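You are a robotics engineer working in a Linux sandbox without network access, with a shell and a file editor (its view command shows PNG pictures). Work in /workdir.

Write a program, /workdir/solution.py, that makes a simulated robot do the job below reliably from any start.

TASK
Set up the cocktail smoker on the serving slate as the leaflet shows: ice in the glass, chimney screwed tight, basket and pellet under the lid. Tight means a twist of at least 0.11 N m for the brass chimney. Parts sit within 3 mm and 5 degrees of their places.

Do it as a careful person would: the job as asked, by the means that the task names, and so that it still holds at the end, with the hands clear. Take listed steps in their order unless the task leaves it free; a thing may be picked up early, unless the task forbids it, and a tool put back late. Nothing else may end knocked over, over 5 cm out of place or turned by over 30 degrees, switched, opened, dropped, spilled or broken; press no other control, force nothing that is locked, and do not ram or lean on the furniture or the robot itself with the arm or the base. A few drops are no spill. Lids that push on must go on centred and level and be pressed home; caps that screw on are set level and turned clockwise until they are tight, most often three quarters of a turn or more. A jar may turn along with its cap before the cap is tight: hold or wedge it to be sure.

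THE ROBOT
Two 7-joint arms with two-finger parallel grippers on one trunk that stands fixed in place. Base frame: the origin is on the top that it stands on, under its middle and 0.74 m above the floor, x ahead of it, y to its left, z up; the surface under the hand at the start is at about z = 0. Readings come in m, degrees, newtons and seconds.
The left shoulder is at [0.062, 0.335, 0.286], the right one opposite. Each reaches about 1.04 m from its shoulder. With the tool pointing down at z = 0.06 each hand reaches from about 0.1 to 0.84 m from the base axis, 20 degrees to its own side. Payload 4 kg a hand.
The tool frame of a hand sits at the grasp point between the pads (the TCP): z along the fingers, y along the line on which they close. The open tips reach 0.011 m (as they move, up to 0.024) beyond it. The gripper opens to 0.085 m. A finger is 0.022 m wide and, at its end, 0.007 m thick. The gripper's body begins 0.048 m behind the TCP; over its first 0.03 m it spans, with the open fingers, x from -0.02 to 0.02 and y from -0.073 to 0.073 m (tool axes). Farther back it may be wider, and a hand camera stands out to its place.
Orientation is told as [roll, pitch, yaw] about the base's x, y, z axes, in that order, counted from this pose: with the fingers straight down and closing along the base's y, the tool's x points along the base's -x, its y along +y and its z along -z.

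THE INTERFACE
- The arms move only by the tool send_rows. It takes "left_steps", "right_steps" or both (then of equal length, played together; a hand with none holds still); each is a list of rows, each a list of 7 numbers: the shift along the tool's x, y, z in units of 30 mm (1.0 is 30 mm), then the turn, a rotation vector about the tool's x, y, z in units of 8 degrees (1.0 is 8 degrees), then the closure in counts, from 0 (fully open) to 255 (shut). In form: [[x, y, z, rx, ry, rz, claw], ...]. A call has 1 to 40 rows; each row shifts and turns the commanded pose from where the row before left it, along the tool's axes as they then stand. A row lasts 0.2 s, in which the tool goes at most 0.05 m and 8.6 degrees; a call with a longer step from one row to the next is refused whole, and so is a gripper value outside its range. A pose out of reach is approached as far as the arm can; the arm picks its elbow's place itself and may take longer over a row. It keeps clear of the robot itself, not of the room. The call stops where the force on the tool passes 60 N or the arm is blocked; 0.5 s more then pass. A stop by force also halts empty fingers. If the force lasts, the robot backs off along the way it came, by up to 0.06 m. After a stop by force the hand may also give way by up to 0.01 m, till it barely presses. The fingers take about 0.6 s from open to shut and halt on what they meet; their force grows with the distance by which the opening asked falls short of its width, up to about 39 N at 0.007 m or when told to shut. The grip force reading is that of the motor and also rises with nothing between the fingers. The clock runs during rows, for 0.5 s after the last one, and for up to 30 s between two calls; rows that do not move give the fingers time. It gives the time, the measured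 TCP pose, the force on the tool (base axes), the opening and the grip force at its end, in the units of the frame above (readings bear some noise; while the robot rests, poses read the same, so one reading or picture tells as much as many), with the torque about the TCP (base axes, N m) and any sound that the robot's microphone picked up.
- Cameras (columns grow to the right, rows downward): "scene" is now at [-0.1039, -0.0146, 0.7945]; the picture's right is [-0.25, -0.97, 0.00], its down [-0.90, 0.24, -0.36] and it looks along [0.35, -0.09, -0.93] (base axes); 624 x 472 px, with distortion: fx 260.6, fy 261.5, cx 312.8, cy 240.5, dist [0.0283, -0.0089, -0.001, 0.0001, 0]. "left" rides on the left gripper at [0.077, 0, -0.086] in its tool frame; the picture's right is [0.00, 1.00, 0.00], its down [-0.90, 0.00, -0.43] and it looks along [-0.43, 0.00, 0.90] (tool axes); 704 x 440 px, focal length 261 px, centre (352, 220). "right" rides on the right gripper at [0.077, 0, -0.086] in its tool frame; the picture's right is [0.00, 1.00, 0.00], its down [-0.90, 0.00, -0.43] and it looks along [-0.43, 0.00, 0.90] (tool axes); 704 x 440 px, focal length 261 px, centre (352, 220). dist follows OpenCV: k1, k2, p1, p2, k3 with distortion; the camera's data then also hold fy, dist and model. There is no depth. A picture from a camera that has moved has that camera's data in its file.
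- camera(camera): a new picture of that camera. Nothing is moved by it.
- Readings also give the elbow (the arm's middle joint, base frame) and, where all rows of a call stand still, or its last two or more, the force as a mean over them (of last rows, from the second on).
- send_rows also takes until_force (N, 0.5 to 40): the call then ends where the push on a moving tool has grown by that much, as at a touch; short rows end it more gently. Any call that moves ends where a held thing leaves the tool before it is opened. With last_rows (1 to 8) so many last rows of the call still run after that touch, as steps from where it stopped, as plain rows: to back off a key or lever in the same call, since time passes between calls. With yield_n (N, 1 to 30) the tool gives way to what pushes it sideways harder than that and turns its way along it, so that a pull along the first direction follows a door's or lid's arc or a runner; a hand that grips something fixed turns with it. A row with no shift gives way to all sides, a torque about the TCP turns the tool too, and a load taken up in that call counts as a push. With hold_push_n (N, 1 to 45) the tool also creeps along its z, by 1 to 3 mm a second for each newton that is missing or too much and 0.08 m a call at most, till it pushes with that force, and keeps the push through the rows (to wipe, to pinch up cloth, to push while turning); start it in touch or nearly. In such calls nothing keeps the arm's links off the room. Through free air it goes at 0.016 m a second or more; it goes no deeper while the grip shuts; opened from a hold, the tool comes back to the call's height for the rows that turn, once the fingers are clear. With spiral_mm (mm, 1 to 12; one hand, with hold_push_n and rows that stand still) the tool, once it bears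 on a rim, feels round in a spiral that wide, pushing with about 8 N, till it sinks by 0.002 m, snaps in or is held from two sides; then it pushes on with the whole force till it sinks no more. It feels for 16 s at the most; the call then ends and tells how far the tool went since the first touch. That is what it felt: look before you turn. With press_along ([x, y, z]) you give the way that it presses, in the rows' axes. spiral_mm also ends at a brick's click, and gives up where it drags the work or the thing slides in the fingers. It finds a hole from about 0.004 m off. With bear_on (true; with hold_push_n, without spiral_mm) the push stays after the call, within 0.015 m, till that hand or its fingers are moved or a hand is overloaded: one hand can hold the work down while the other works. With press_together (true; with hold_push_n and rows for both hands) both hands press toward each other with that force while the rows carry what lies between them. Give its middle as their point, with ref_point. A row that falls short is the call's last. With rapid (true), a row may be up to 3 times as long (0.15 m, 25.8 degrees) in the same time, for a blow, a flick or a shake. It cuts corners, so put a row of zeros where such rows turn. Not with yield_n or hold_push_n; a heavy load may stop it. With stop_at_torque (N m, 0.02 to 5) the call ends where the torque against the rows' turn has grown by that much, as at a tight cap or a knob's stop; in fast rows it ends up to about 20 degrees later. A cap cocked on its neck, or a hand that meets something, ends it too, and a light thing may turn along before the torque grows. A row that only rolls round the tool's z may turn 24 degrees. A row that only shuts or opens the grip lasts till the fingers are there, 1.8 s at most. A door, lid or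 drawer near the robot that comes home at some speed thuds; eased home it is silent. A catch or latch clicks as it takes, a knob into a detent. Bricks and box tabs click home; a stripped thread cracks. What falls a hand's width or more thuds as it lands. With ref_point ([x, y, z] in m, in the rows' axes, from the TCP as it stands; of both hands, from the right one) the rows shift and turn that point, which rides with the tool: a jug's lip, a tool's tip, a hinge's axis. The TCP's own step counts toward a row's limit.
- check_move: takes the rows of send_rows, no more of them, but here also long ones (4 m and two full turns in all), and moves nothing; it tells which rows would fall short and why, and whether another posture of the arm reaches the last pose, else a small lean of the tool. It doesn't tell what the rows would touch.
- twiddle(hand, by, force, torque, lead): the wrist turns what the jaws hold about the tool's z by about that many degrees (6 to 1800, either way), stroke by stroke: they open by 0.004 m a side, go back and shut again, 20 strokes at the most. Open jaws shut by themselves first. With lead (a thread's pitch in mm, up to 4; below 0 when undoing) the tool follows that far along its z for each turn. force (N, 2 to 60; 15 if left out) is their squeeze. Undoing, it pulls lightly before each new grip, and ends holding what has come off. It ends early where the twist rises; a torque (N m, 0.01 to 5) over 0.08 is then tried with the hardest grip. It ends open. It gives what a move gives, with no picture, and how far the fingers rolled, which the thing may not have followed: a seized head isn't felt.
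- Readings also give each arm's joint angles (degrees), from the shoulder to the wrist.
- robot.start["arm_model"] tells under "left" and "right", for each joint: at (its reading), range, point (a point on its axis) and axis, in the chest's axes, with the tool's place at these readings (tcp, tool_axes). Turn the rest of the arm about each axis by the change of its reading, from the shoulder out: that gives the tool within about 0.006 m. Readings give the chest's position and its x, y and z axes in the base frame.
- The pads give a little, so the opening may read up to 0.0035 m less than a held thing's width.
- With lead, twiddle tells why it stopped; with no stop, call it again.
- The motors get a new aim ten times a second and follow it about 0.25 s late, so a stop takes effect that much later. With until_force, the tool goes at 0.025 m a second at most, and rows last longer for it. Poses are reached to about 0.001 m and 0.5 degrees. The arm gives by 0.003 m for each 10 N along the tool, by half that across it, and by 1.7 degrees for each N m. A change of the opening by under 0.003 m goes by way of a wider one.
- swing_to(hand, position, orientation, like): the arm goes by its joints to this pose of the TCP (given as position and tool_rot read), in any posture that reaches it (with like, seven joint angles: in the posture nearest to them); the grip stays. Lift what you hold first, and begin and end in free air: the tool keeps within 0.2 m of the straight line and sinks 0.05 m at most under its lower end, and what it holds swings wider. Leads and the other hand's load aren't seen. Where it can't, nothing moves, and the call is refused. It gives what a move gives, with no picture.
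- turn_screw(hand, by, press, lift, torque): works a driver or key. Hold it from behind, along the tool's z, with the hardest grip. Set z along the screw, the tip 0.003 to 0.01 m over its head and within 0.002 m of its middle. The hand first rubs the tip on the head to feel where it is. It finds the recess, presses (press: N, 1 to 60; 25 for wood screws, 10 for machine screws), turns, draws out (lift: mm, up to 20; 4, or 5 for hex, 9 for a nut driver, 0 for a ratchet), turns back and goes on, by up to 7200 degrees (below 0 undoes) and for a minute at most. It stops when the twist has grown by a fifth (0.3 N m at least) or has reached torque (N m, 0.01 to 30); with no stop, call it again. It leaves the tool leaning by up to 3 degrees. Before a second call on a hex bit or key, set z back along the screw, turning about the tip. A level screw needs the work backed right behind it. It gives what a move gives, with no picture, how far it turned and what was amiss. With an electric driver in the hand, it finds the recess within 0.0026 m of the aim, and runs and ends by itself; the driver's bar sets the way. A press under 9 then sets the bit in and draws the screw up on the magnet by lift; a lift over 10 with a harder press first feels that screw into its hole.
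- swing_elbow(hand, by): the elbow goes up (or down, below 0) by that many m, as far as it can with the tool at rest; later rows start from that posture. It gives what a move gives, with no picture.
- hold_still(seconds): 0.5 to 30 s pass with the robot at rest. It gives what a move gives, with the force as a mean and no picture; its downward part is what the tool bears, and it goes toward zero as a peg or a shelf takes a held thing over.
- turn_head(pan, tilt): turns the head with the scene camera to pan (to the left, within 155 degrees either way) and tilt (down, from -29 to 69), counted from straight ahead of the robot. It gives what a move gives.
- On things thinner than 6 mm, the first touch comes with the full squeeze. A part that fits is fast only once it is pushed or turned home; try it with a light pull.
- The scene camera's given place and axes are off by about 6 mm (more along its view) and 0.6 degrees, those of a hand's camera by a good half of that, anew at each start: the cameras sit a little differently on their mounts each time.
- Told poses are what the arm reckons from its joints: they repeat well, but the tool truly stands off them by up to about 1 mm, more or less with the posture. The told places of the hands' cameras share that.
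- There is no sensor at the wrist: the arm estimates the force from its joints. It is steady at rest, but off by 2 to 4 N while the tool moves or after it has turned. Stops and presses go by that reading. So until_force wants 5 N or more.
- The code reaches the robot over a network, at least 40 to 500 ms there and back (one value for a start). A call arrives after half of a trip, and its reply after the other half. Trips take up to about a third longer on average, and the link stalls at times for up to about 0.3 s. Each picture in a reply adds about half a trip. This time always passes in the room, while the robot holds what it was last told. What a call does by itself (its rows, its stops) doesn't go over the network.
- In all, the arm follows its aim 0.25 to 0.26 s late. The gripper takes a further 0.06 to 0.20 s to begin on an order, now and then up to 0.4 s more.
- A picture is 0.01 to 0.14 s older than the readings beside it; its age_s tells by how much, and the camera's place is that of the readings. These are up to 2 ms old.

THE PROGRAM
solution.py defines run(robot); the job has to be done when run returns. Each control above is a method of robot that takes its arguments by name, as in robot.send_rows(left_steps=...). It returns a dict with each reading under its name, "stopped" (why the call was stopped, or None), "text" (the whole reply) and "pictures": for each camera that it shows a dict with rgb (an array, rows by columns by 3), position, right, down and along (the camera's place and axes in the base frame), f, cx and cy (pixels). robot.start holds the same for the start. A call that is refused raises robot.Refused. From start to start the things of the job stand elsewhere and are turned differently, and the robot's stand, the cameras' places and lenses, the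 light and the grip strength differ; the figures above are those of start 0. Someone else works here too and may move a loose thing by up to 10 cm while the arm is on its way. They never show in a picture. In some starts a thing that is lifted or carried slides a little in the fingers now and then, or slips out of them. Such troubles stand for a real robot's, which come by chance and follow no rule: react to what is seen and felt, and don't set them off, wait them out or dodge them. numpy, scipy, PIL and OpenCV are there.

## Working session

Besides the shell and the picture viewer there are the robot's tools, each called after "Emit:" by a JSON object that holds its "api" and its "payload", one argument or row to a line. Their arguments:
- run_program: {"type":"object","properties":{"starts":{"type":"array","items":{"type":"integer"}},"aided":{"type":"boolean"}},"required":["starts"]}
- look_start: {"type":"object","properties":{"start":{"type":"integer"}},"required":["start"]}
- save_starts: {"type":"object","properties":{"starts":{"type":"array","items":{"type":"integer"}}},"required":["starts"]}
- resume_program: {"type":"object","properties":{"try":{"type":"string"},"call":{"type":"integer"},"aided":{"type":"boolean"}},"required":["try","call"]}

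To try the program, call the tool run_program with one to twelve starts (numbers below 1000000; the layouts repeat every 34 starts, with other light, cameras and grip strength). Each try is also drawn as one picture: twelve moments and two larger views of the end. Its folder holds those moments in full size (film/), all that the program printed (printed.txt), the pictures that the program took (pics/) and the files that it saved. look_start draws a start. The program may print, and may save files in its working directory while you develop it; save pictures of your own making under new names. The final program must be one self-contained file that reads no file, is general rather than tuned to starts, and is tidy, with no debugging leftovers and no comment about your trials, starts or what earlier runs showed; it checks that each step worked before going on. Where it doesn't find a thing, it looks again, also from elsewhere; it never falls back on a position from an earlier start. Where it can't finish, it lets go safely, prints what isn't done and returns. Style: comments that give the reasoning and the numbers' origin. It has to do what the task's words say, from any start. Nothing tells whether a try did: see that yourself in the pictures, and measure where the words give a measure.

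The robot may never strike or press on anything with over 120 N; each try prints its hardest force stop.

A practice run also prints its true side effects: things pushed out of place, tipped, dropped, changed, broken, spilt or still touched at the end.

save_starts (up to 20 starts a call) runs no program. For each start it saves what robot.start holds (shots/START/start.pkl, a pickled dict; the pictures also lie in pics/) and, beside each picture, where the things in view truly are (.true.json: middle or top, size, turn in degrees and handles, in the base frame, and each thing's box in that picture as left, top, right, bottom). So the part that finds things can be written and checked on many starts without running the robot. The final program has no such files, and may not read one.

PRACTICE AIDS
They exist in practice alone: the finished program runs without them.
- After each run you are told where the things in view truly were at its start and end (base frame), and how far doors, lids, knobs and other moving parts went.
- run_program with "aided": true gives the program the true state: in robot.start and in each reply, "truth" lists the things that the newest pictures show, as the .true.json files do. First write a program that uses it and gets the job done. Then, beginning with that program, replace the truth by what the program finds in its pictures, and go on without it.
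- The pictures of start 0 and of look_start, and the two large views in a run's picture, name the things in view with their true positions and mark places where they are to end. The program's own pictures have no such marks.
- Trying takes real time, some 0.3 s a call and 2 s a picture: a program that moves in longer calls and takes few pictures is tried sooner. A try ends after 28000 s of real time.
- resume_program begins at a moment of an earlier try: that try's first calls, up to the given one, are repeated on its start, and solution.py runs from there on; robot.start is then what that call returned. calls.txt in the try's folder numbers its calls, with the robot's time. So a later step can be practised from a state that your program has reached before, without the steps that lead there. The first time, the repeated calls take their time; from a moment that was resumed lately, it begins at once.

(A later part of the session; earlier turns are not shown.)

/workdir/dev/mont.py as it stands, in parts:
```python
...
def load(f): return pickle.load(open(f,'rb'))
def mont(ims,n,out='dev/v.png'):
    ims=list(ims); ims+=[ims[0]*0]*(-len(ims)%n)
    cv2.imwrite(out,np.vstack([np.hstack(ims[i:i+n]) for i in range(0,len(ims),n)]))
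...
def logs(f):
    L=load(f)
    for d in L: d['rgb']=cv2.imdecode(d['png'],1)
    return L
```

```bash
cd /workdir; for s in 6 20; do echo "=== $s"; grep -v "^NO " runs/016_start$s/printed.txt | grep -v "^survey\|^calib" | cut -c1-260; done
```

```text
=== 6
PLAN rocks glass left 0.0 [123.   0.] [122.   0.] gap 0.0589
gripped l 95.9 [0.2301 0.1198 0.0769] [123.  -0.] w 0.0665 elb 0.6771 ([0.23, 0.12, 0.042], -12.0, 0) []
seated 0.6 l 104.8 [ 0.3216 -0.1107  0.0852] [122.   0.] w 0.0665 elb 0.6001 ([0.321, -0.111, 0.05], -13.0, 0) []
done l 108.3 [ 0.3213 -0.1103  0.1237] [122.   0.] w 0.0851 elb 0.6151 ([0.322, -0.111, 0.05], -13.0, 0) []
PLAN ice block left 0.13 [44.  0.] [92.  0.] gap 0.0216
gripped l 122.0 [ 0.2101 -0.168   0.0503] [44.  0.] w 0.0364 elb 0.5611 ([0.21, -0.168, 0.018], 43.0, 0) []
SLID [-0.0004  0.0008  0.0053] 0
seated 0.7 l 131.8 [ 0.3215 -0.1104  0.1127] [92.  0.] w 0.036 elb 0.6058 ([0.322, -0.11, 0.075], 92.0, 0) []
done l 136.0 [ 0.3219 -0.1103  0.1364] [92.  0.] w 0.0851 elb 0.615 ([0.322, -0.11, 0.04], 92.0, 0) []
PLAN rim seal left 0.0 [115.   0.] [122.   0.] gap 0.0338
gripped l 146.6 [0.1898 0.0177 0.0237] [115.   0.] w 0.0683 elb 0.6291 ([0.19, 0.018, 0.006], -80.0, 0) []
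seated 0.6 l 155.4 [ 0.3216 -0.1104  0.1082] [122.   0.] w 0.0679 elb 0.6088 ([0.322, -0.111, 0.091], -72.0, 0) []
done l 158.8 [ 0.3209 -0.11    0.128 ] [122.   0.] w 0.0851 elb 0.6168 ([0.321, -0.111, 0.091], -72.0, 0) []
PLAN smoke top left 0.25 [45.  0.] [122.   0.] gap 0.0231
gripped l 172.3 [0.4249 0.0453 0.044 ] [45. -0.] w 0.0508 elb 0.585 ([0.425, 0.045, 0.018], -90.0, 0) []
seated 0.4 l 182.4 [ 0.3208 -0.1107  0.1322] [122.  -0.] w 0.0508 elb 0.6158 ([0.321, -0.111, 0.106], -13.0, 0) []
done l 185.9 [ 0.3206 -0.1104  0.1594] [122.  -0.] w 0.0847 elb 0.6251 ([0.321, -0.111, 0.106], -13.0, 0) []
PLAN brass chimney left 1.08 [226.  -5.] [122.  -5.] gap 0.0231
gripped l 201.7 [ 0.121  -0.2263  0.0387] [226.  -5.] w 0.0381 elb 0.564 ([0.12, -0.228, 0.014], -44.0, 0) []
MOVED mesh basket [0.145, -0.299, 0.012] -86.0 [0.146, -0.306, 0.012] -96.0 0
LOST carry l 204.8 [ 0.1229 -0.2261  0.1882] [225.  -5.] w 0.0 elb 0.6211 ([0.165, -0.28, 0.014], 126.0, 180) ['stopped in row 7 (left hand): the held thing left the tool; the commanded pose is now the measured one']
SETBACK lost
{'name': 'brass chimney', 'centre': [0.165, -0.28, 0.014], 'size': [0.038, 0.038, 0.028], 'yaw': 126.0, 'tilt': 180, 'foot_top_z': [0.0, 0.028]}
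                                                                                                                                                                                                                                                                    
=== 20
PLAN rocks glass right 0.15 [249.   0.] [225.   0.] gap 0.0883
gripped r 113.0 [0.1791 0.1106 0.0777] [249.   0.] w 0.0657 elb 0.5781 ([0.179, 0.11, 0.042], 100.0, 0) []
seated -0.2 r 124.6 [ 0.3101 -0.0466  0.0859] [225.   0.] w 0.0657 elb 0.606 ([0.309, -0.047, 0.05], 76.0, 0) []
done r 129.2 [ 0.31   -0.0473  0.1242] [225.   0.] w 0.0848 elb 0.6219 ([0.309, -0.047, 0.05], 76.0, 0) []
PLAN ice block right 0.05 [220.   0.] [270.   0.] gap 0.0229
gripped r 145.7 [0.3672 0.148  0.0495] [220.  -0.] w 0.036 elb 0.4898 ([0.367, 0.148, 0.018], 130.0, 0) []
seated -0.5 r 159.2 [ 0.3108 -0.0465  0.1115] [270.  -0.] w 0.036 elb 0.6362 ([0.31, -0.047, 0.08], 180.0, 0) []
done r 163.6 [ 0.3109 -0.0464  0.1362] [270.  -0.] w 0.0851 elb 0.6441 ([0.311, -0.046, 0.04], -178.0, 0) []
PLAN rim seal left 0.15 [98.  0.] [120.   0.] gap 0.023
gripped l 186.1 [ 0.1792 -0.1163  0.0229] [98.  0.] w 0.068 elb 0.587 ([0.179, -0.116, 0.006], -113.0, 0) []
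seated 7.3 l 197.1 [ 0.3102 -0.0475  0.1147] [120.   0.] w 0.068 elb 0.6381 ([0.31, -0.048, 0.098], -91.0, 0) []
done l 201.2 [ 0.3101 -0.047   0.135 ] [120.   0.] w 0.0851 elb 0.6449 ([0.309, -0.047, 0.095], -91.0, 8) []
PLAN smoke top left 0.25 [45.  0.] [120.   0.] gap 0.0231
gripped l 215.3 [0.4255 0.0449 0.0451] [45.  0.] w 0.0508 elb 0.585 ([0.425, 0.045, 0.018], -90.0, 0) []
MOVED rim seal [0.309, -0.047, 0.095] -91.0 [0.309, -0.047, 0.091] -91.0 0
seated -0.2 l 226.8 [ 0.3102 -0.0477  0.1331] [120.  -0.] w 0.0508 elb 0.6419 ([0.31, -0.048, 0.106], -15.0, 0) []
done l 230.9 [ 0.3106 -0.0479  0.1602] [120.  -0.] w 0.0848 elb 0.6499 ([0.31, -0.048, 0.106], -15.0, 0) []
PLAN brass chimney left 0.04 [120.   0.] [120.   0.] gap 0.0477
gripped l 245.7 [ 0.3844 -0.2542  0.0388] [120.   0.] w 0.037 elb 0.466 ([0.385, -0.255, 0.014], 75.0, 0) []
LOST lift l 247.5 [ 0.3837 -0.2555  0.0675] [120.   0.] w 0.0261 elb 0.4768 ([0.379, -0.258, 0.014], 75.0, 0) []
SETBACK lost
{'name': 'brass chimney', 'centre': [0.379, -0.258, 0.014], 'size': [0.038, 0.038, 0.028], 'yaw': 75.0, 'tilt': 0, 'foot_top_z': [0.0, 0.028]}
PLAN brass chimney left 0.04 [120.   0.] [120.   0.] gap 0.0446
gripped l 266.1 [ 0.3788 -0.2576  0.0383] [120.   0.] w 0.037 elb 0.465 ([0.379, -0.258, 0.014], 75.0, 1) []
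LOST lift l 268.7 [ 0.3792 -0.258   0.0682] [120.   0.] w 0.0 elb 0.477 ([0.379, -0.261, 0.014], 78.0, 0) ['stopped in row 3 (left hand): the held thing left the tool; the commanded pose is now the measured one']
SETBACK lost
{'name': 'brass chimney', 'centre': [0.379, -0.261, 0.014], 'size': [0.038, 0.038, 0.028], 'yaw': 78.0, 'tilt': 0, 'foot_top_z': [0.0, 0.028]}
PLAN brass chimney left 0.09 [123.   0.] [120.   0.] gap 0.0468
gripped l 287.3 [ 0.3791 -0.2612  0.0384] [123.   0.] w 0.037 elb 0.4619 ([0.379, -0.261, 0.014], 78.0, 0) []
seated -0.1 l 297.5 [ 0.3103 -0.0479  0.157 ] [120.  -0.] w 0.037 elb 0.6512 ([0.31, -0.048, 0.133], 75.0, 0) []
done l 301.8 [ 0.3103 -0.0476  0.185 ] [120.   0.] w 0.0851 elb 0.6588 ([0.31, -0.048, 0.133], 75.0, 0) []
screw [(179, 0.11, -88, 76), (359, 0.08, 92, 75), (539, 0.02, -87, 75), (719, -0.08, 94, 75), (898, 0.02, -85, 75), (1048, 0.03, 126, 74), (1068, 0.05, 106, 74), (1087, 0.38, 90, 73)]
screwed l 433.8 [ 0.3103 -0.0468  0.1785] [194.   0.] w 0.0851 elb 0.5171 ([0.31, -0.048, 0.128], 70.0, 0) []
PLAN mesh basket left 1.86 [225. -15.] [120. -15.] gap 0.06
gripped l 456.0 [ 0.2047 -0.3095  0.0423] [225. -15.] w 0.0264 elb 0.3869 ([0.2, -0.314, 0.012], 30.0, 1) []
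seated 0.5 l 470.5 [ 0.3131 -0.0537  0.1705] [120. -15.] w 0.0264 elb 0.5291 ([0.31, -0.048, 0.14], -75.0, 1) []
done l 474.8 [ 0.3129 -0.0534  0.192 ] [120. -15.] w 0.0848 elb 0.5381 ([0.31, -0.048, 0.14], -75.0, 0) []
PLAN wood pellet left 0.5 [106.   5.] [120.   5.] gap 0.0789
gripped l 496.9 [ 0.2815 -0.2607  0.0499] [106.   5.] w 0.0191 elb 0.453 ([0.282, -0.262, 0.016], 75.0, 0) []
seated 1.2 l 511.6 [ 0.309  -0.0451  0.1808] [120.   5.] w 0.0191 elb 0.5971 ([0.31, -0.047, 0.147], 90.0, 0) []
done l 516.1 [ 0.309  -0.0451  0.203 ] [120.   5.] w 0.0851 elb 0.6071 ([0.31, -0.047, 0.147], 89.0, 0) []
PLAN snuffer lid left 0.0 [131.   0.] [120.   0.] gap 0.0235
gripped l 528.4 [ 0.4249 -0.0749  0.0795] [131.   0.] w 0.0215 elb 0.4931 ([0.425, -0.075, 0.035], -154.0, 0) []
seated 0.0 l 542.7 [ 0.3105 -0.0474  0.2034] [120.   0.] w 0.0215 elb 0.5938 ([0.31, -0.048, 0.159], -165.0, 0) []
done l 547.2 [ 0.3103 -0.0473  0.2337] [120.   0.] w 0.0851 elb 0.606 ([0.31, -0.047, 0.159], -165.0, 0) []
PLAN bar torch left 0.68 [7. 0.] [180.   0.] gap 0.0163
gripped l 564.5 [ 0.0887 -0.073   0.1112] [7. 0.] w 0.0261 elb 0.636 ([0.08, -0.074, 0.054], -173.0, 0) []
LOST carry l 570.3 [ 0.1798 -0.0979  0.1771] [78. -0.] w 0.0 elb 0.611 ([0.142, -0.095, 0.054], -129.0, 0) ['stopped in row 16 (left hand): the held thing left the tool; the commanded pose is now the measured one']
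SETBACK lost
{'name': 'bar torch', 'centre': [0.142, -0.095, 0.054], 'size': [0.05, 0.033, 0.108], 'yaw': -129.0, 'tilt': 0, 'foot_top_z': [0.0, 0.108]}
PLAN bar torch left 0.17 [51.  0.] [180.   0.] gap 0.0586
gripped l 587.6 [ 0.148  -0.0878  0.1103] [51.  0.] w 0.0261 elb 0.6091 ([0.142, -0.095, 0.054], -129.0, 0) []
seated 0.2 l 603.0 [ 0.3102 -0.1337  0.1183] [180.   0.] w 0.0261 elb 0.495 ([0.319, -0.134, 0.062], 0.0, 0) []
done l 609.2 [ 0.3097 -0.1331  0.2321] [180.   0.] w 0.0851 elb 0.547 ([0.318, -0.134, 0.062], 0.0, 0) []
                                                                                                                                                                                                                                                                    
```

```bash
cd /workdir; for s in 1 2 3 5 13 15 18 24 28 44; do echo "=== $s"; grep -E "^PLAN" runs/016_start$s/printed.txt | awk '{printf "%s ",$0; print ""}' | cut -c6-100 | tr '\n' ';'; echo; grep -E "^seated" runs/016_start$s/printed.txt | awk '{printf "%s ",$2}'; echo; grep "^screw " runs/016_start$s/printed.txt | cut -c1-250; done
```

```text
=== 1
rocks glass left 0.0 [129.   0.] [126.   0.] gap 0.0658 ;ice block left 1.41 [82.  0.] [111.   0.] gap 0.006 ;rim seal left 0.54 [144.  -5.] [126.  -5.] gap 0.0201 ;smoke top left 0.25 [45.  0.] [126.   0.] gap 0.0231 ;smoke top left 0.0 [135.   0.] [126.   0.] gap 0.0334 ;brass chimney left 0.0 [95.  0.] [126.   0.] gap 0.0474 ;mesh basket left 0.47 [158.   0.] [126.   0.] gap 0.0162 ;wood pellet left 0.0 [116.   0.] [126.   0.] gap 0.0215 ;snuffer lid left 0.0 [125.   0.] [126.   0.] gap 0.0324 ;bar torch right 0.71 [325.   0.] [201.   0.] gap 0.1047 ;
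0.7 -0.7 7.5 0.1 -0.6 0.4 1.5 0.6 -0.2 
screw [(179, 0.01, 61, 171), (359, -0.04, -119, 171), (539, 0.03, 61, 171), (719, -0.01, -122, 171), (899, 0.04, 57, 170), (1049, 0.02, -93, 170), (1068, 0.13, -112, 170), (1087, 0.31, -120, 166)]
=== 2
rocks glass left 0.0 [129.   0.] [127.   0.] gap 0.0518 ;ice block left 0.19 [197.   0.] [97.  0.] gap 0.0432 ;rim seal left 0.68 [170.  -5.] [127.  -5.] gap 0.0275 ;smoke top left 0.0 [107.   0.] [127.   0.] gap 0.0814 ;brass chimney right 0.15 [161.   0.] [217.   0.] gap 0.0268 ;mesh basket right 0.0 [246.   0.] [217.   0.] gap 0.0203 ;wood pellet right 0.01 [230.   0.] [217.   0.] gap 0.0253 ;snuffer lid right 0.03 [230.   0.] [217.   0.] gap 0.0272 ;bar torch right 0.52 [323.   0.] [187.   0.] gap 0.0808 ;
0.6 -0.1 6.7 0.3 0.3 0.2 1.3 -0.1 0.3 
screw [(179, -0.01, -88, -84), (359, 0.02, 93, -84), (538, -0.05, -86, -84), (718, 0.03, 96, -84), (898, -0.02, -80, -85), (1048, -0.03, 137, -85), (1068, 0.19, 117, -85)]
=== 3
rocks glass left 0.0 [122.   0.] [118.   0.] gap 0.059 ;ice block left 0.02 [114.   0.] [103.   0.] gap 0.0525 ;rim seal left 0.0 [94.  0.] [118.   0.] gap 0.0294 ;smoke top left 0.21 [45.  0.] [118.   0.] gap 0.0231 ;brass chimney left 2.06 [209. -15.] [118. -15.] gap 0.0203 ;mesh basket right 0.17 [223.   0.] [223.   0.] gap 0.0224 ;wood pellet left 0.15 [107.   0.] [118.   0.] gap 0.0379 ;snuffer lid right 0.91 [168.  -5.] [223.  -5.] gap 0.0432 ;bar torch right 0.37 [299.   0.] [193.   0.] gap 0.0893 ;
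0.7 0.2 6.4 -0.4 0.2 -0.3 0.4 0.5 0.3 
screw [(179, 0.0, 102, -92), (359, 0.03, -78, -92), (539, 0.03, 103, -93), (719, 0.06, -76, -93), (899, 0.02, 104, -93), (1049, -0.01, -44, -93), (1069, 0.09, -57, -93), (1088, 0.25, -79, -94)]
=== 5
rocks glass left 0.01 [86.  0.] [113.   0.] gap 0.0211 ;ice block left 0.04 [118.   0.] [83.  0.] gap 0.0276 ;rim seal left 1.52 [-75.  -5.] [113.  -5.] gap 0.0221 ;smoke top left 0.23 [45.  0.] [113.   0.] gap 0.0231 ;brass chimney left 0.3 [120.   0.] [113.   0.] gap 0.0178 ;mesh basket left 0.05 [169.   0.] [113.   0.] gap 0.0321 ;wood pellet left 0.0 [128.   0.] [113.   0.] gap 0.0346 ;snuffer lid left 0.0 [106.   0.] [113.   0.] gap 0.0392 ;bar torch right 0.32 [224.   0.] [173.   0.] gap 0.075 ;
0.4 -0.4 0.4 0.3 0.4 -0.3 1.6 0.1 0.2 
screw [(179, -0.01, -163, -82), (359, -0.01, 17, -82), (540, 0.06, -162, -82), (719, 0.0, 18, -82), (899, 0.09, -161, -82), (1049, 0.03, 49, -82), (1069, 0.13, 34, -82), (1088, 0.51, 16, -83)]
=== 13
rocks glass right 0.17 [235.   0.] [224.   0.] gap 0.0285 ;ice block right 11.23 [279.   0.] [179.   0.] gap -0.001 ;rim seal right 0.0 [238.   0.] [224.   0.] gap 0.0233 ;smoke top right 0.25 [315.   0.] [224.   0.] gap 0.0231 ;brass chimney left 0.15 [97.  0.] [119.   0.] gap 0.0306 ;mesh basket right 0.15 [171.   0.] [224.   0.] gap 0.0364 ;wood pellet right 0.47 [318.   0.] [224.   0.] gap 0.0221 ;snuffer lid right 0.0 [187.   0.] [224.   0.] gap 0.059 ;bar torch right 0.41 [375.   0.] [179.   0.] gap 0.0449 ;
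-0.1 -0.4 0.8 -0.2 -0.1 0.0 0.6 -0.2 0.3 
screw [(179, 0.06, 179, 14), (359, 0.09, 0, 14), (539, 0.08, 178, 13), (719, 0.06, -6, 13), (898, -0.04, 174, 13), (1048, -0.03, 25, 12), (1068, 0.22, 5, 12)]
=== 15
rocks glass left 0.0 [106.   0.] [118.   0.] gap 0.0616 ;ice block left 0.58 [165.   5.] [88.  5.] gap 0.0199 ;rim seal left 1.37 [216. -10.] [118. -10.] gap 0.0255 ;smoke top right 0.15 [248.   0.] [223.   0.] gap 0.0697 ;brass chimney right 0.05 [204.   0.] [223.   0.] gap 0.0245 ;mesh basket left 0.15 [103.   0.] [118.   0.] gap 0.0265 ;wood pellet left 0.38 [183.   0.] [118.   0.] gap 0.0177 ;snuffer lid left 0.07 [150.   0.] [118.   0.] gap 0.0199 ;bar torch left 11.94 [119. -30.] [ -2. -30.] gap 0.0005 ;
-0.0 0.3 7.0 0.1 -0.1 0.3 1.1 -0.1 -0.3 
screw [(179, -0.09, -104, 118), (359, 0.09, 77, 118), (539, 0.09, -102, 117), (719, 0.02, 80, 117), (900, 0.1, -100, 117), (1049, 0.04, 111, 117), (1069, 0.14, 92, 117), (1088, 0.2, 75, 116)]
=== 18
rocks glass right 0.15 [251.   0.] [177.   0.] gap 0.0453 ;ice block right 0.02 [226.   0.] [162.   0.] gap 0.0765 ;rim seal right 0.23 [321.   0.] [177.   0.] gap 0.0301 ;smoke top right 0.0 [211.   0.] [177.   0.] gap 0.0395 ;brass chimney left 2.02 [94. 15.] [117.  15.] gap 0.0331 ;mesh basket left 1.84 [85. 15.] [117.  15.] gap 0.0445 ;wood pellet right 0.68 [201.  -5.] [177.  -5.] gap 0.0307 ;snuffer lid right 0.5 [238.  -5.] [177.  -5.] gap 0.071 ;bar torch right 0.55 [75.  0.] [162.   0.] gap 0.1001 ;
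1.2 -0.4 0.2 0.1 0.1 12.7 0.7 0.2 0.8 
screw [(179, 0.05, 165, -153), (359, -0.03, -15, -153), (539, 0.06, 165, -153), (719, 0.03, -15, -154), (899, 0.08, 165, -154), (1049, 0.06, 16, -154), (1069, 0.16, -5, -154), (1088, 0.21, -16, -155)]
=== 24
rocks glass left 0.0 [123.   0.] [120.   0.] gap 0.0592 ;ice block left 0.05 [131.   0.] [90.  0.] gap 0.0246 ;rim seal left 0.22 [20.  0.] [120.   0.] gap 0.0251 ;smoke top left 0.16 [120.   0.] [120.   0.] gap 0.0185 ;smoke top left 0.01 [128.   0.] [120.   0.] gap 0.0228 ;brass chimney left 0.01 [115.   0.] [120.   0.] gap 0.0382 ;mesh basket left 0.19 [110.   0.] [120.   0.] gap 0.0489 ;wood pellet left 0.0 [119.   0.] [120.   0.] gap 0.0327 ;snuffer lid right 0.15 [182.   0.] [225.   0.] gap 0.0562 ;bar torch right 13.08 [205. -30.] [180. -30.] gap -0.0003 ;
0.6 -0.4 0.3 -0.1 0.3 0.4 0.4 0.0 1.1 
screw [(179, 0.04, 76, 135), (359, 0.0, -103, 135), (539, 0.0, 77, 134), (719, 0.03, -102, 134), (898, 0.07, 79, 134), (1048, 0.05, -72, 134), (1068, 0.19, -92, 134)]
=== 28
rocks glass left 0.0 [108.   0.] [105.   0.] gap 0.0379 ;ice block left 0.04 [85.  0.] [90.  0.] gap 0.0213 ;rim seal left 0.0 [104.   0.] [105.   0.] gap 0.0391 ;smoke top left 0.18 [45.  0.] [105.   0.] gap 0.0231 ;brass chimney left 2.15 [256.  -5.] [105.  -5.] gap 0.0112 ;mesh basket right 0.18 [126.   0.] [210.   0.] gap 0.0311 ;wood pellet right 0.51 [38.  0.] [210.   0.] gap 0.0202 ;snuffer lid right 3.33 [184. -30.] [210. -30.] gap 0.0173 ;bar torch left 3.09 [107.  20.] [ 0. 20.] gap 0.0452 ;bar torch left 3.0 [106.  20.] [ 0. 20.] gap 0.048 ;
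-0.5 -0.1 7.2 6.8 -0.2 0.0 0.7 0.3 0.5 
screw [(180, 0.04, -66, -105), (360, 0.09, 112, -105), (540, -0.13, -68, -105), (720, 0.03, 108, -106), (900, 0.08, -71, -106), (1050, 0.1, 139, -106), (1070, 0.12, 120, -107), (1089, 0.19, 114, -109)]
=== 44
rocks glass left 0.02 [81.  0.] [106.   0.] gap 0.0226 ;ice block left 0.03 [92.  0.] [91.  0.] gap 0.0225 ;rim seal left 0.0 [94.  0.] [106.   0.] gap 0.0408 ;smoke top left 0.0 [122.   0.] [106.   0.] gap 0.0212 ;brass chimney left 2.47 [243. -10.] [106. -10.] gap 0.0126 ;mesh basket right 0.33 [234.   0.] [211.   0.] gap 0.0273 ;wood pellet left 5.91 [249. -30.] [181. -30.] gap 0.014 ;snuffer lid left 0.0 [116.   0.] [106.   0.] gap 0.0334 ;bar torch right 2.78 [204. -25.] [181. -25.] gap 0.0784 ;bar torch right 2.42 [205. -20.] [181. -20.] gap 0.0759 ;
-0.3 0.1 6.6 6.0 0.4 0.5 1.5 -0.1 -0.3 
screw [(179, 0.01, -162, 136), (359, 0.04, 19, 136), (539, -0.01, -160, 136), (719, 0.02, 20, 135), (899, 0.03, -160, 135), (1049, 0.03, 50, 135), (1069, 0.15, 31, 135), (1088, 0.25, 17, 134)]
```

```bash
cd /workdir; cat > dev/t1.py <<'E'
import sys; sys.path.insert(0,'dev')
from mont import *
L=logs('runs/016_start%s/log.pkl'%sys.argv[1])
ims=[d['rgb'][:,:,::-1] for d in L if d['tag']=='survey']
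mont(ims,3)
E
python3 dev/t1.py 20
```

```text
(no output)
```

View /workdir/dev/v.png

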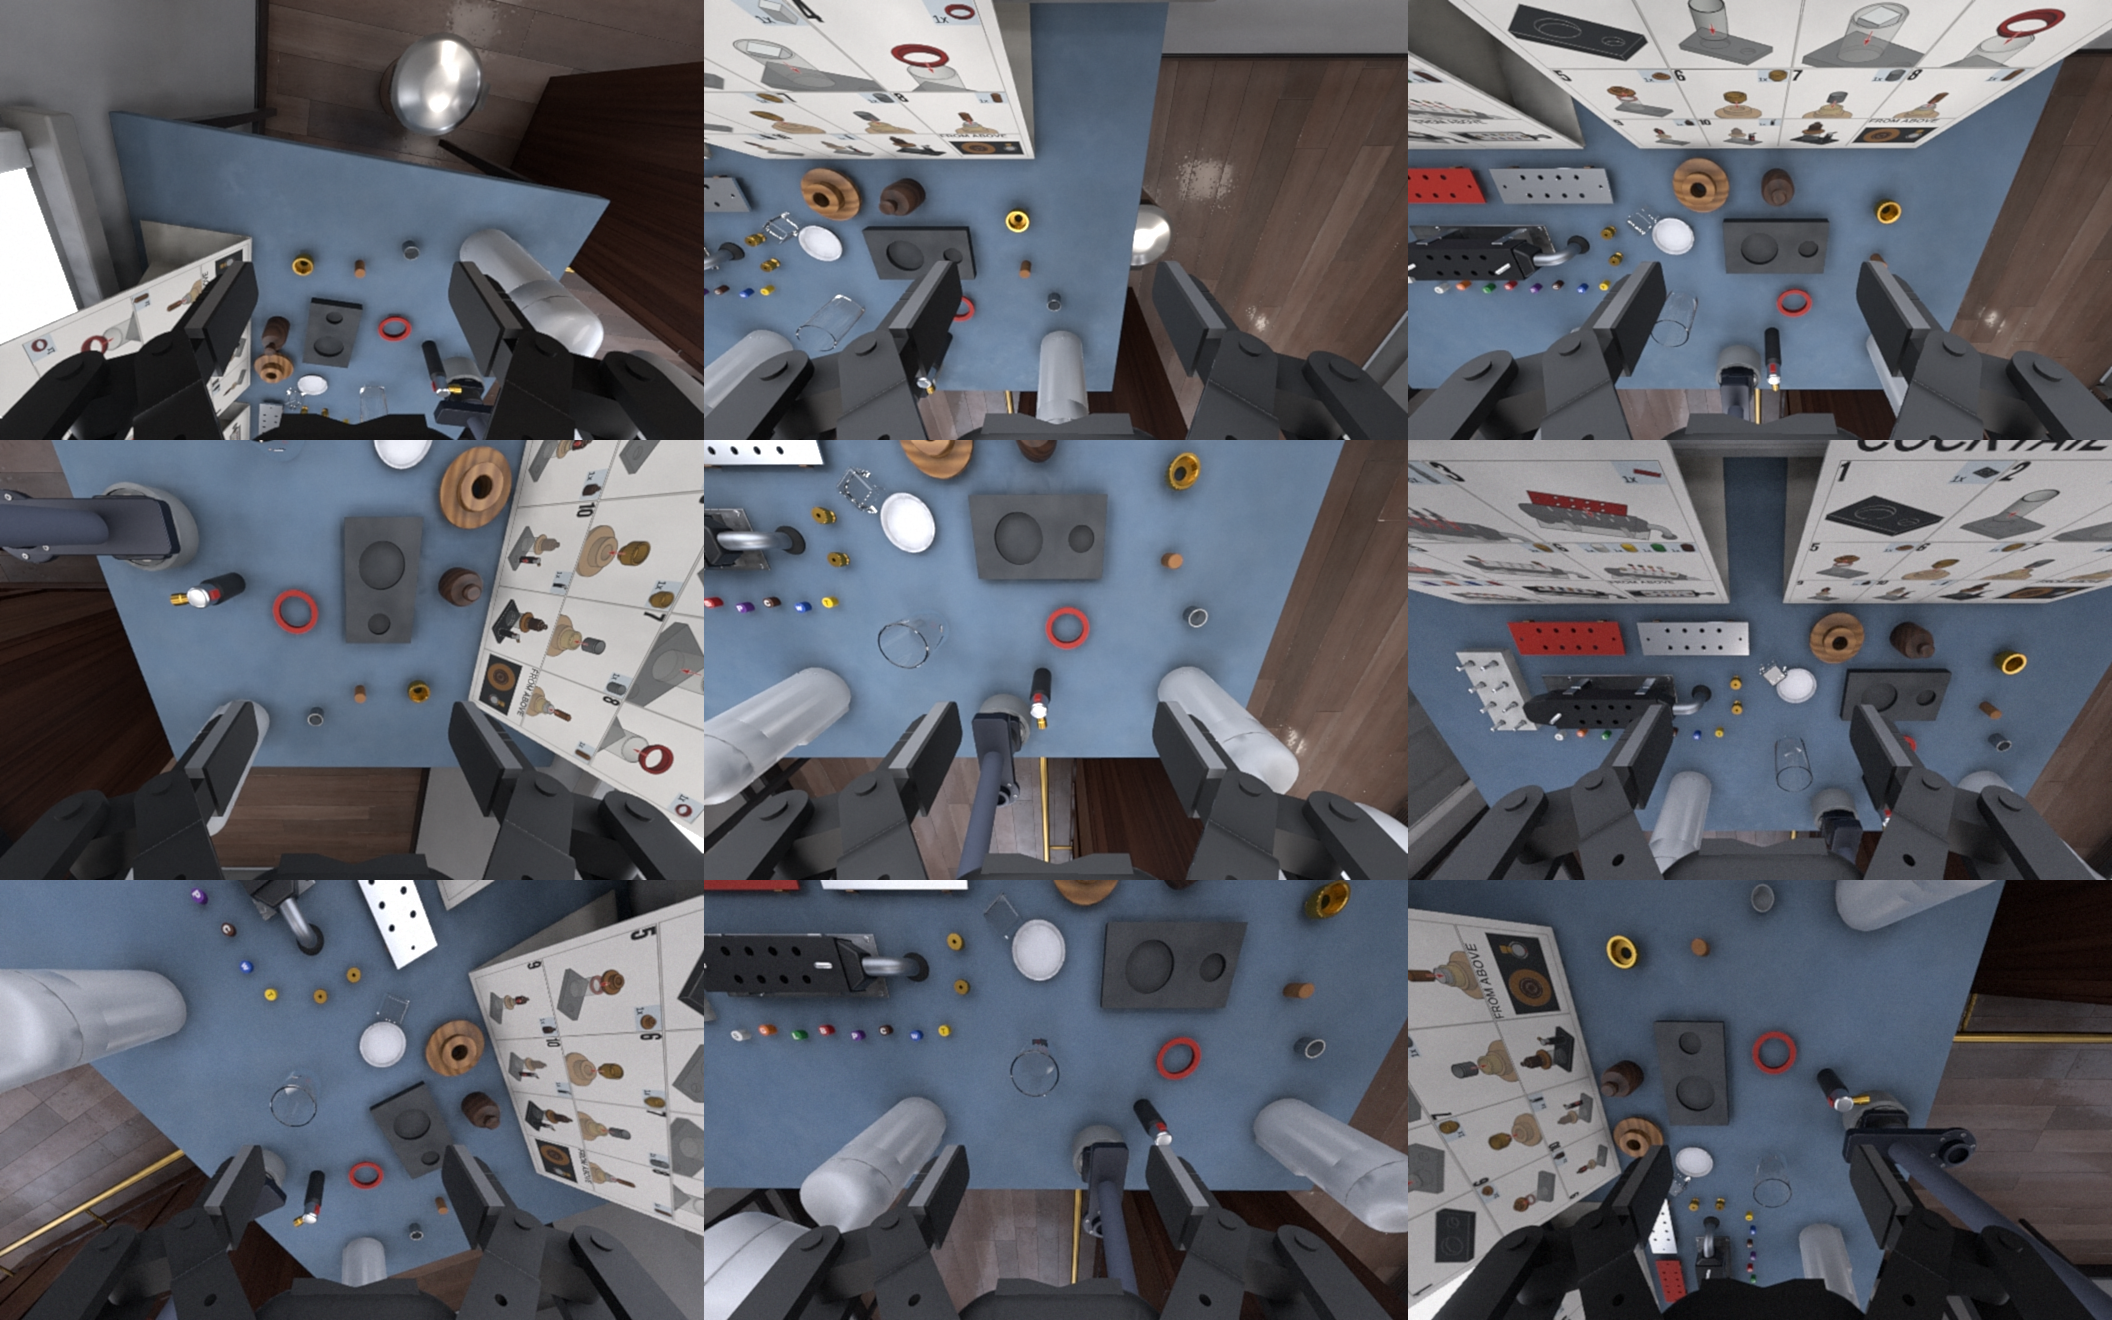

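```bash
cd /workdir; cat > dev/t2.py <<'E'
import sys; sys.path.insert(0,'dev')
from mont import *
L=logs('runs/016_start%s/log.pkl'%sys.argv[1])
names=sys.argv[2].split(',')
ims=[]
for n in names:
    for t in ('high','hover','over','near','done'):
        d=[d for d in L if d['tag'].endswith(':'+t) and n in d['tag']][-1]
        ims.append(d['rgb'][:400,152:552,::-1])
mont(ims,5)
E
python3 dev/t2.py 20 glass,ice,seal,top
```

```text
(no output)
```

View /workdir/dev/v.png

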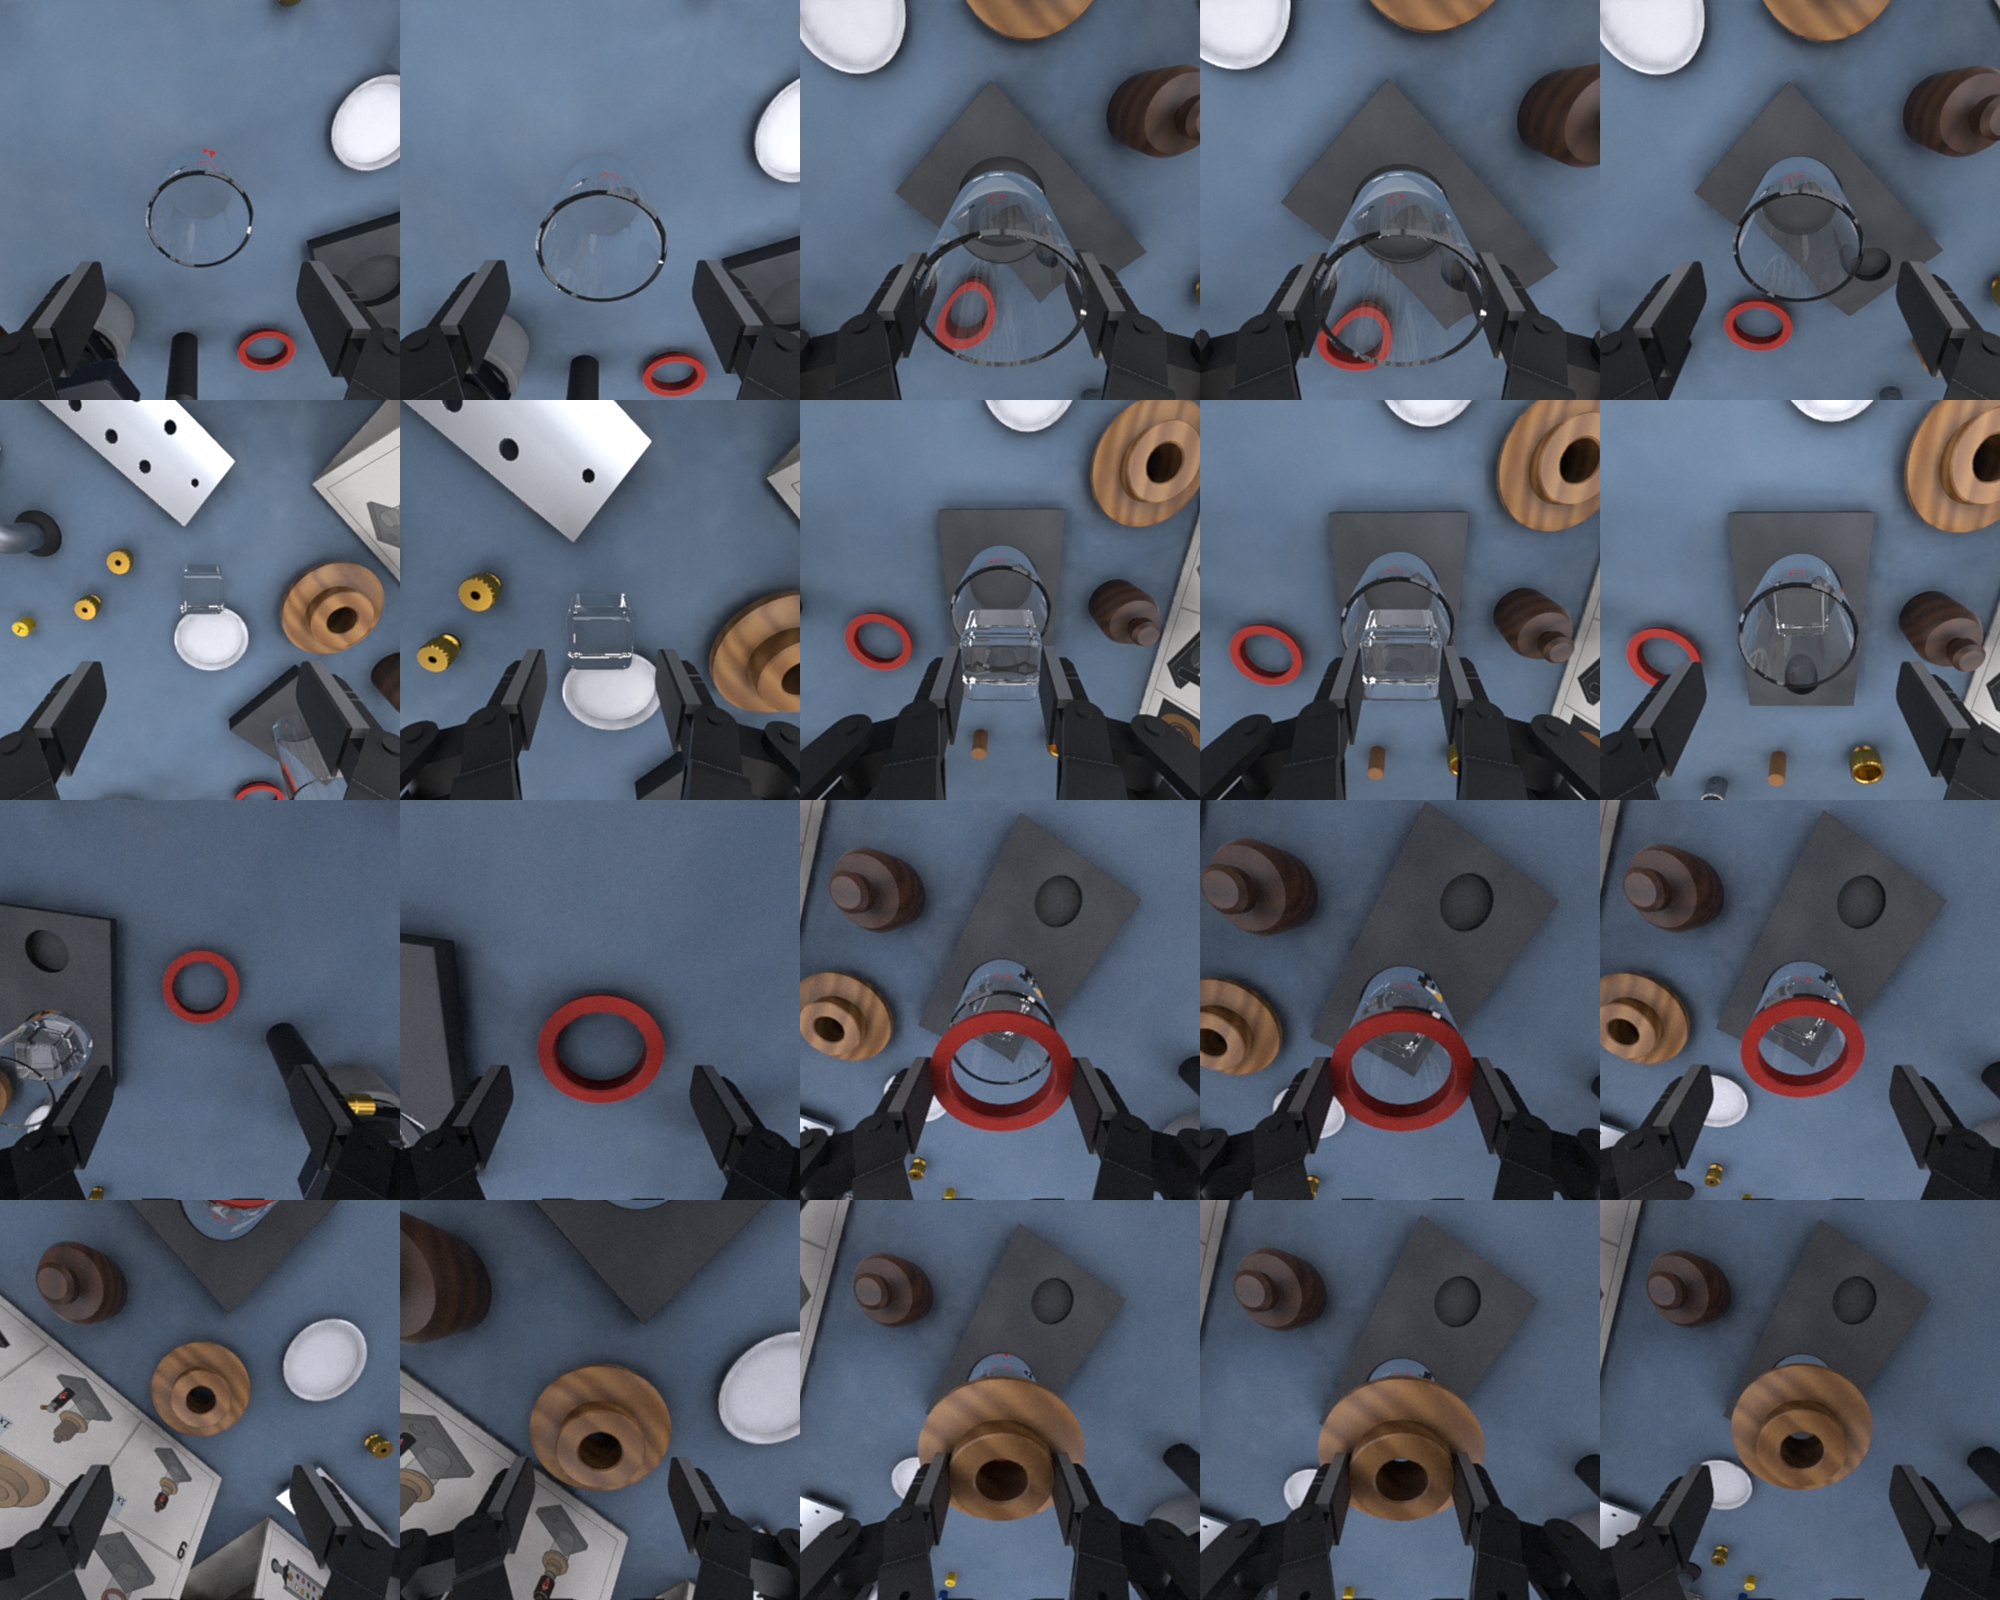

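```bash
cd /workdir; sed -i 's/\[:400,152:552,::-1\]/[60:380,172:532,::-1]/' dev/t2.py; python3 dev/t2.py 20 chimney,basket,pellet,lid,torch
```

```text
(no output)
```

View /workdir/dev/v.png

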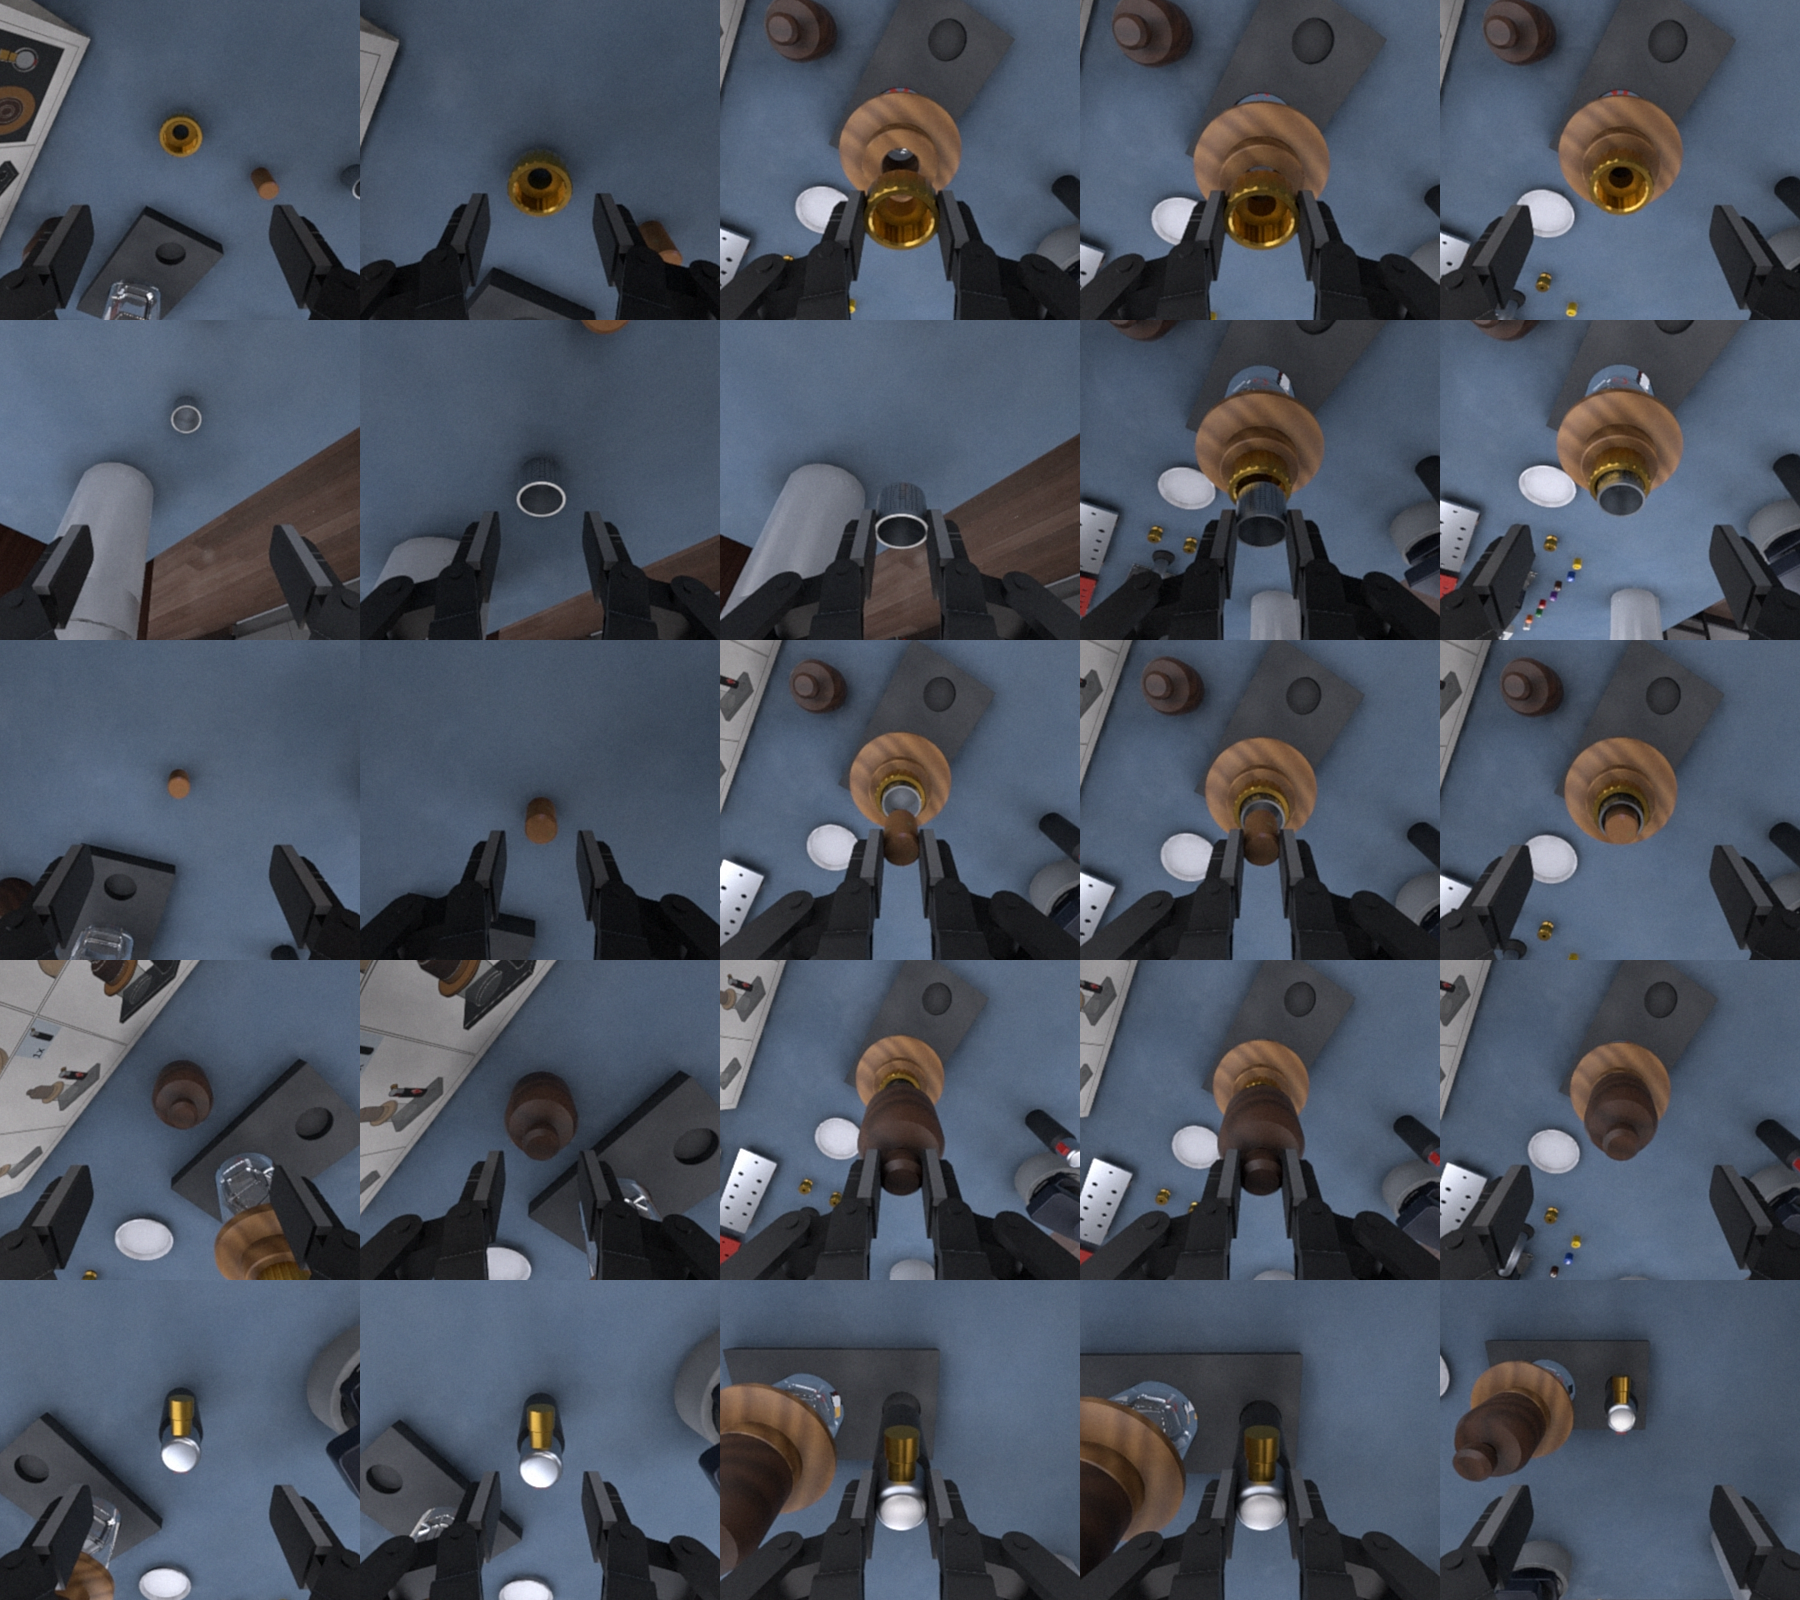

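```bash
cd /workdir; cat > dev/t3.py <<'E'
import sys; sys.path.insert(0,'dev')
from mont import *
L=load('runs/016_start20/log.pkl')
for d in L:
    if 'basket' in d['tag']: print(d['tag'],d['read'])
E
python3 dev/t3.py; grep -n "" runs/016_start20/calls.txt | awk '$0 ~ /45[5-9]\.|46[0-9]\./' | cut -c1-420 | head -20
```

```text
mesh basket:high {'time_s': 447.6, 'left_position': [0.2074, -0.3016, 0.1784], 'left_tool_rot': [-0.4, -14.5, -136.2], 'left_force': [-1.1, 0.1, -0.2], 'left_moment': [0.09, -0.1, 0.07], 'left_grip_width': 0.0851, 'left_grasp_force': 0.0, 'left_joint angles': [97.5, 65.0, 80.5, 60.1, -78.1, 96.8, -83.6], 'left_elbow': [0.0212, -0.0518, 0.458]}
mesh basket:hover {'time_s': 450.8, 'left_position': [0.204, -0.3103, 0.0644], 'left_tool_rot': [0.0, -14.9, -135.0], 'left_force': [-0.6, -0.4, -0.2], 'left_moment': [0.05, -0.13, -0.14], 'left_grip_width': 0.0429, 'left_grasp_force': 0.1, 'left_joint angles': [99.1, 73.9, 77.1, 66.8, -84.7, 87.6, -79.1], 'left_elbow': [0.006, -0.0721, 0.3969]}
mesh basket:gripped {'time_s': 456.0, 'left_position': [0.2047, -0.3095, 0.0423], 'left_tool_rot': [0.0, -14.8, -135.0], 'left_force': [0.3, 1.8, 0.5], 'left_mean force': [0.09, 1.73, 0.52], 'left_moment': [-0.4, 0.11, 0.05], 'left_grip_width': 0.0264, 'left_grasp_force': 39.1, 'left_joint angles': [99.1, 75.3, 75.6, 67.6, -85.4, 85.6, -78.1], 'left_elbow': [0.0062, -0.075, 0.3869]}
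mesh basket:over {'time_s': 459.4, 'left_position': [0.2052, -0.3094, 0.16], 'left_tool_rot': [0.1, -15.2, -135.0], 'left_force': [-1.9, 0.8, 0.3], 'left_moment': [-0.06, -0.28, 0.22], 'left_grip_width': 0.0264, 'left_grasp_force': 39.8, 'left_joint angles': [98.1, 66.6, 80.3, 61.6, -80.1, 94.7, -83.9], 'left_elbow': [0.016, -0.0561, 0.447]}
mesh basket:near {'time_s': 467.0, 'left_position': [0.3124, -0.0528, 0.1879], 'left_tool_rot': [-0.2, -15.2, 120.1], 'left_force': [-1.5, 1.0, -0.3], 'left_moment': [-0.14, -0.17, 0.03], 'left_grip_width': 0.0264, 'left_grasp_force': 39.7, 'left_joint angles': [91.2, 53.1, 71.9, 79.5, -40.3, 94.0, 39.0], 'left_elbow': [0.063, -0.0099, 0.5341]}
mesh basket:seated {'time_s': 470.5, 'left_position': [0.3131, -0.0537, 0.1705], 'left_tool_rot': [0.2, -15.0, 120.0], 'left_force': [1.4, -0.5, 1.0], 'left_moment': [0.13, 0.32, 0.27], 'left_grip_width': 0.0264, 'left_grasp_force': 39.6, 'left_joint angles': [90.7, 53.9, 70.5, 80.8, -41.2, 91.8, 39.5], 'left_elbow': [0.0661, -0.014, 0.5291]}
mesh basket:done {'time_s': 474.8, 'left_position': [0.3129, -0.0534, 0.192], 'left_tool_rot': [-0.1, -15.3, 120.1], 'left_force': [1.3, -0.6, -2.2], 'left_mean force': [1.59, -0.93, -1.56], 'left_moment': [0.26, 0.32, 0.12], 'left_grip_width': 0.0848, 'left_grasp_force': 0.1, 'left_joint angles': [90.7, 52.3, 70.8, 78.8, -39.4, 94.1, 38.2], 'left_elbow': [0.0661, -0.007, 0.5381]}
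317:317 456.0 s send_rows
318:318 456.2 s camera
319:319 457.8 s send_rows
320:320 459.4 s send_rows
321:321 459.6 s camera
322:322 464.3 s send_rows
323:323 465.2 s send_rows
324:324 466.1 s send_rows
325:325 467.0 s send_rows
326:326 467.2 s camera
```

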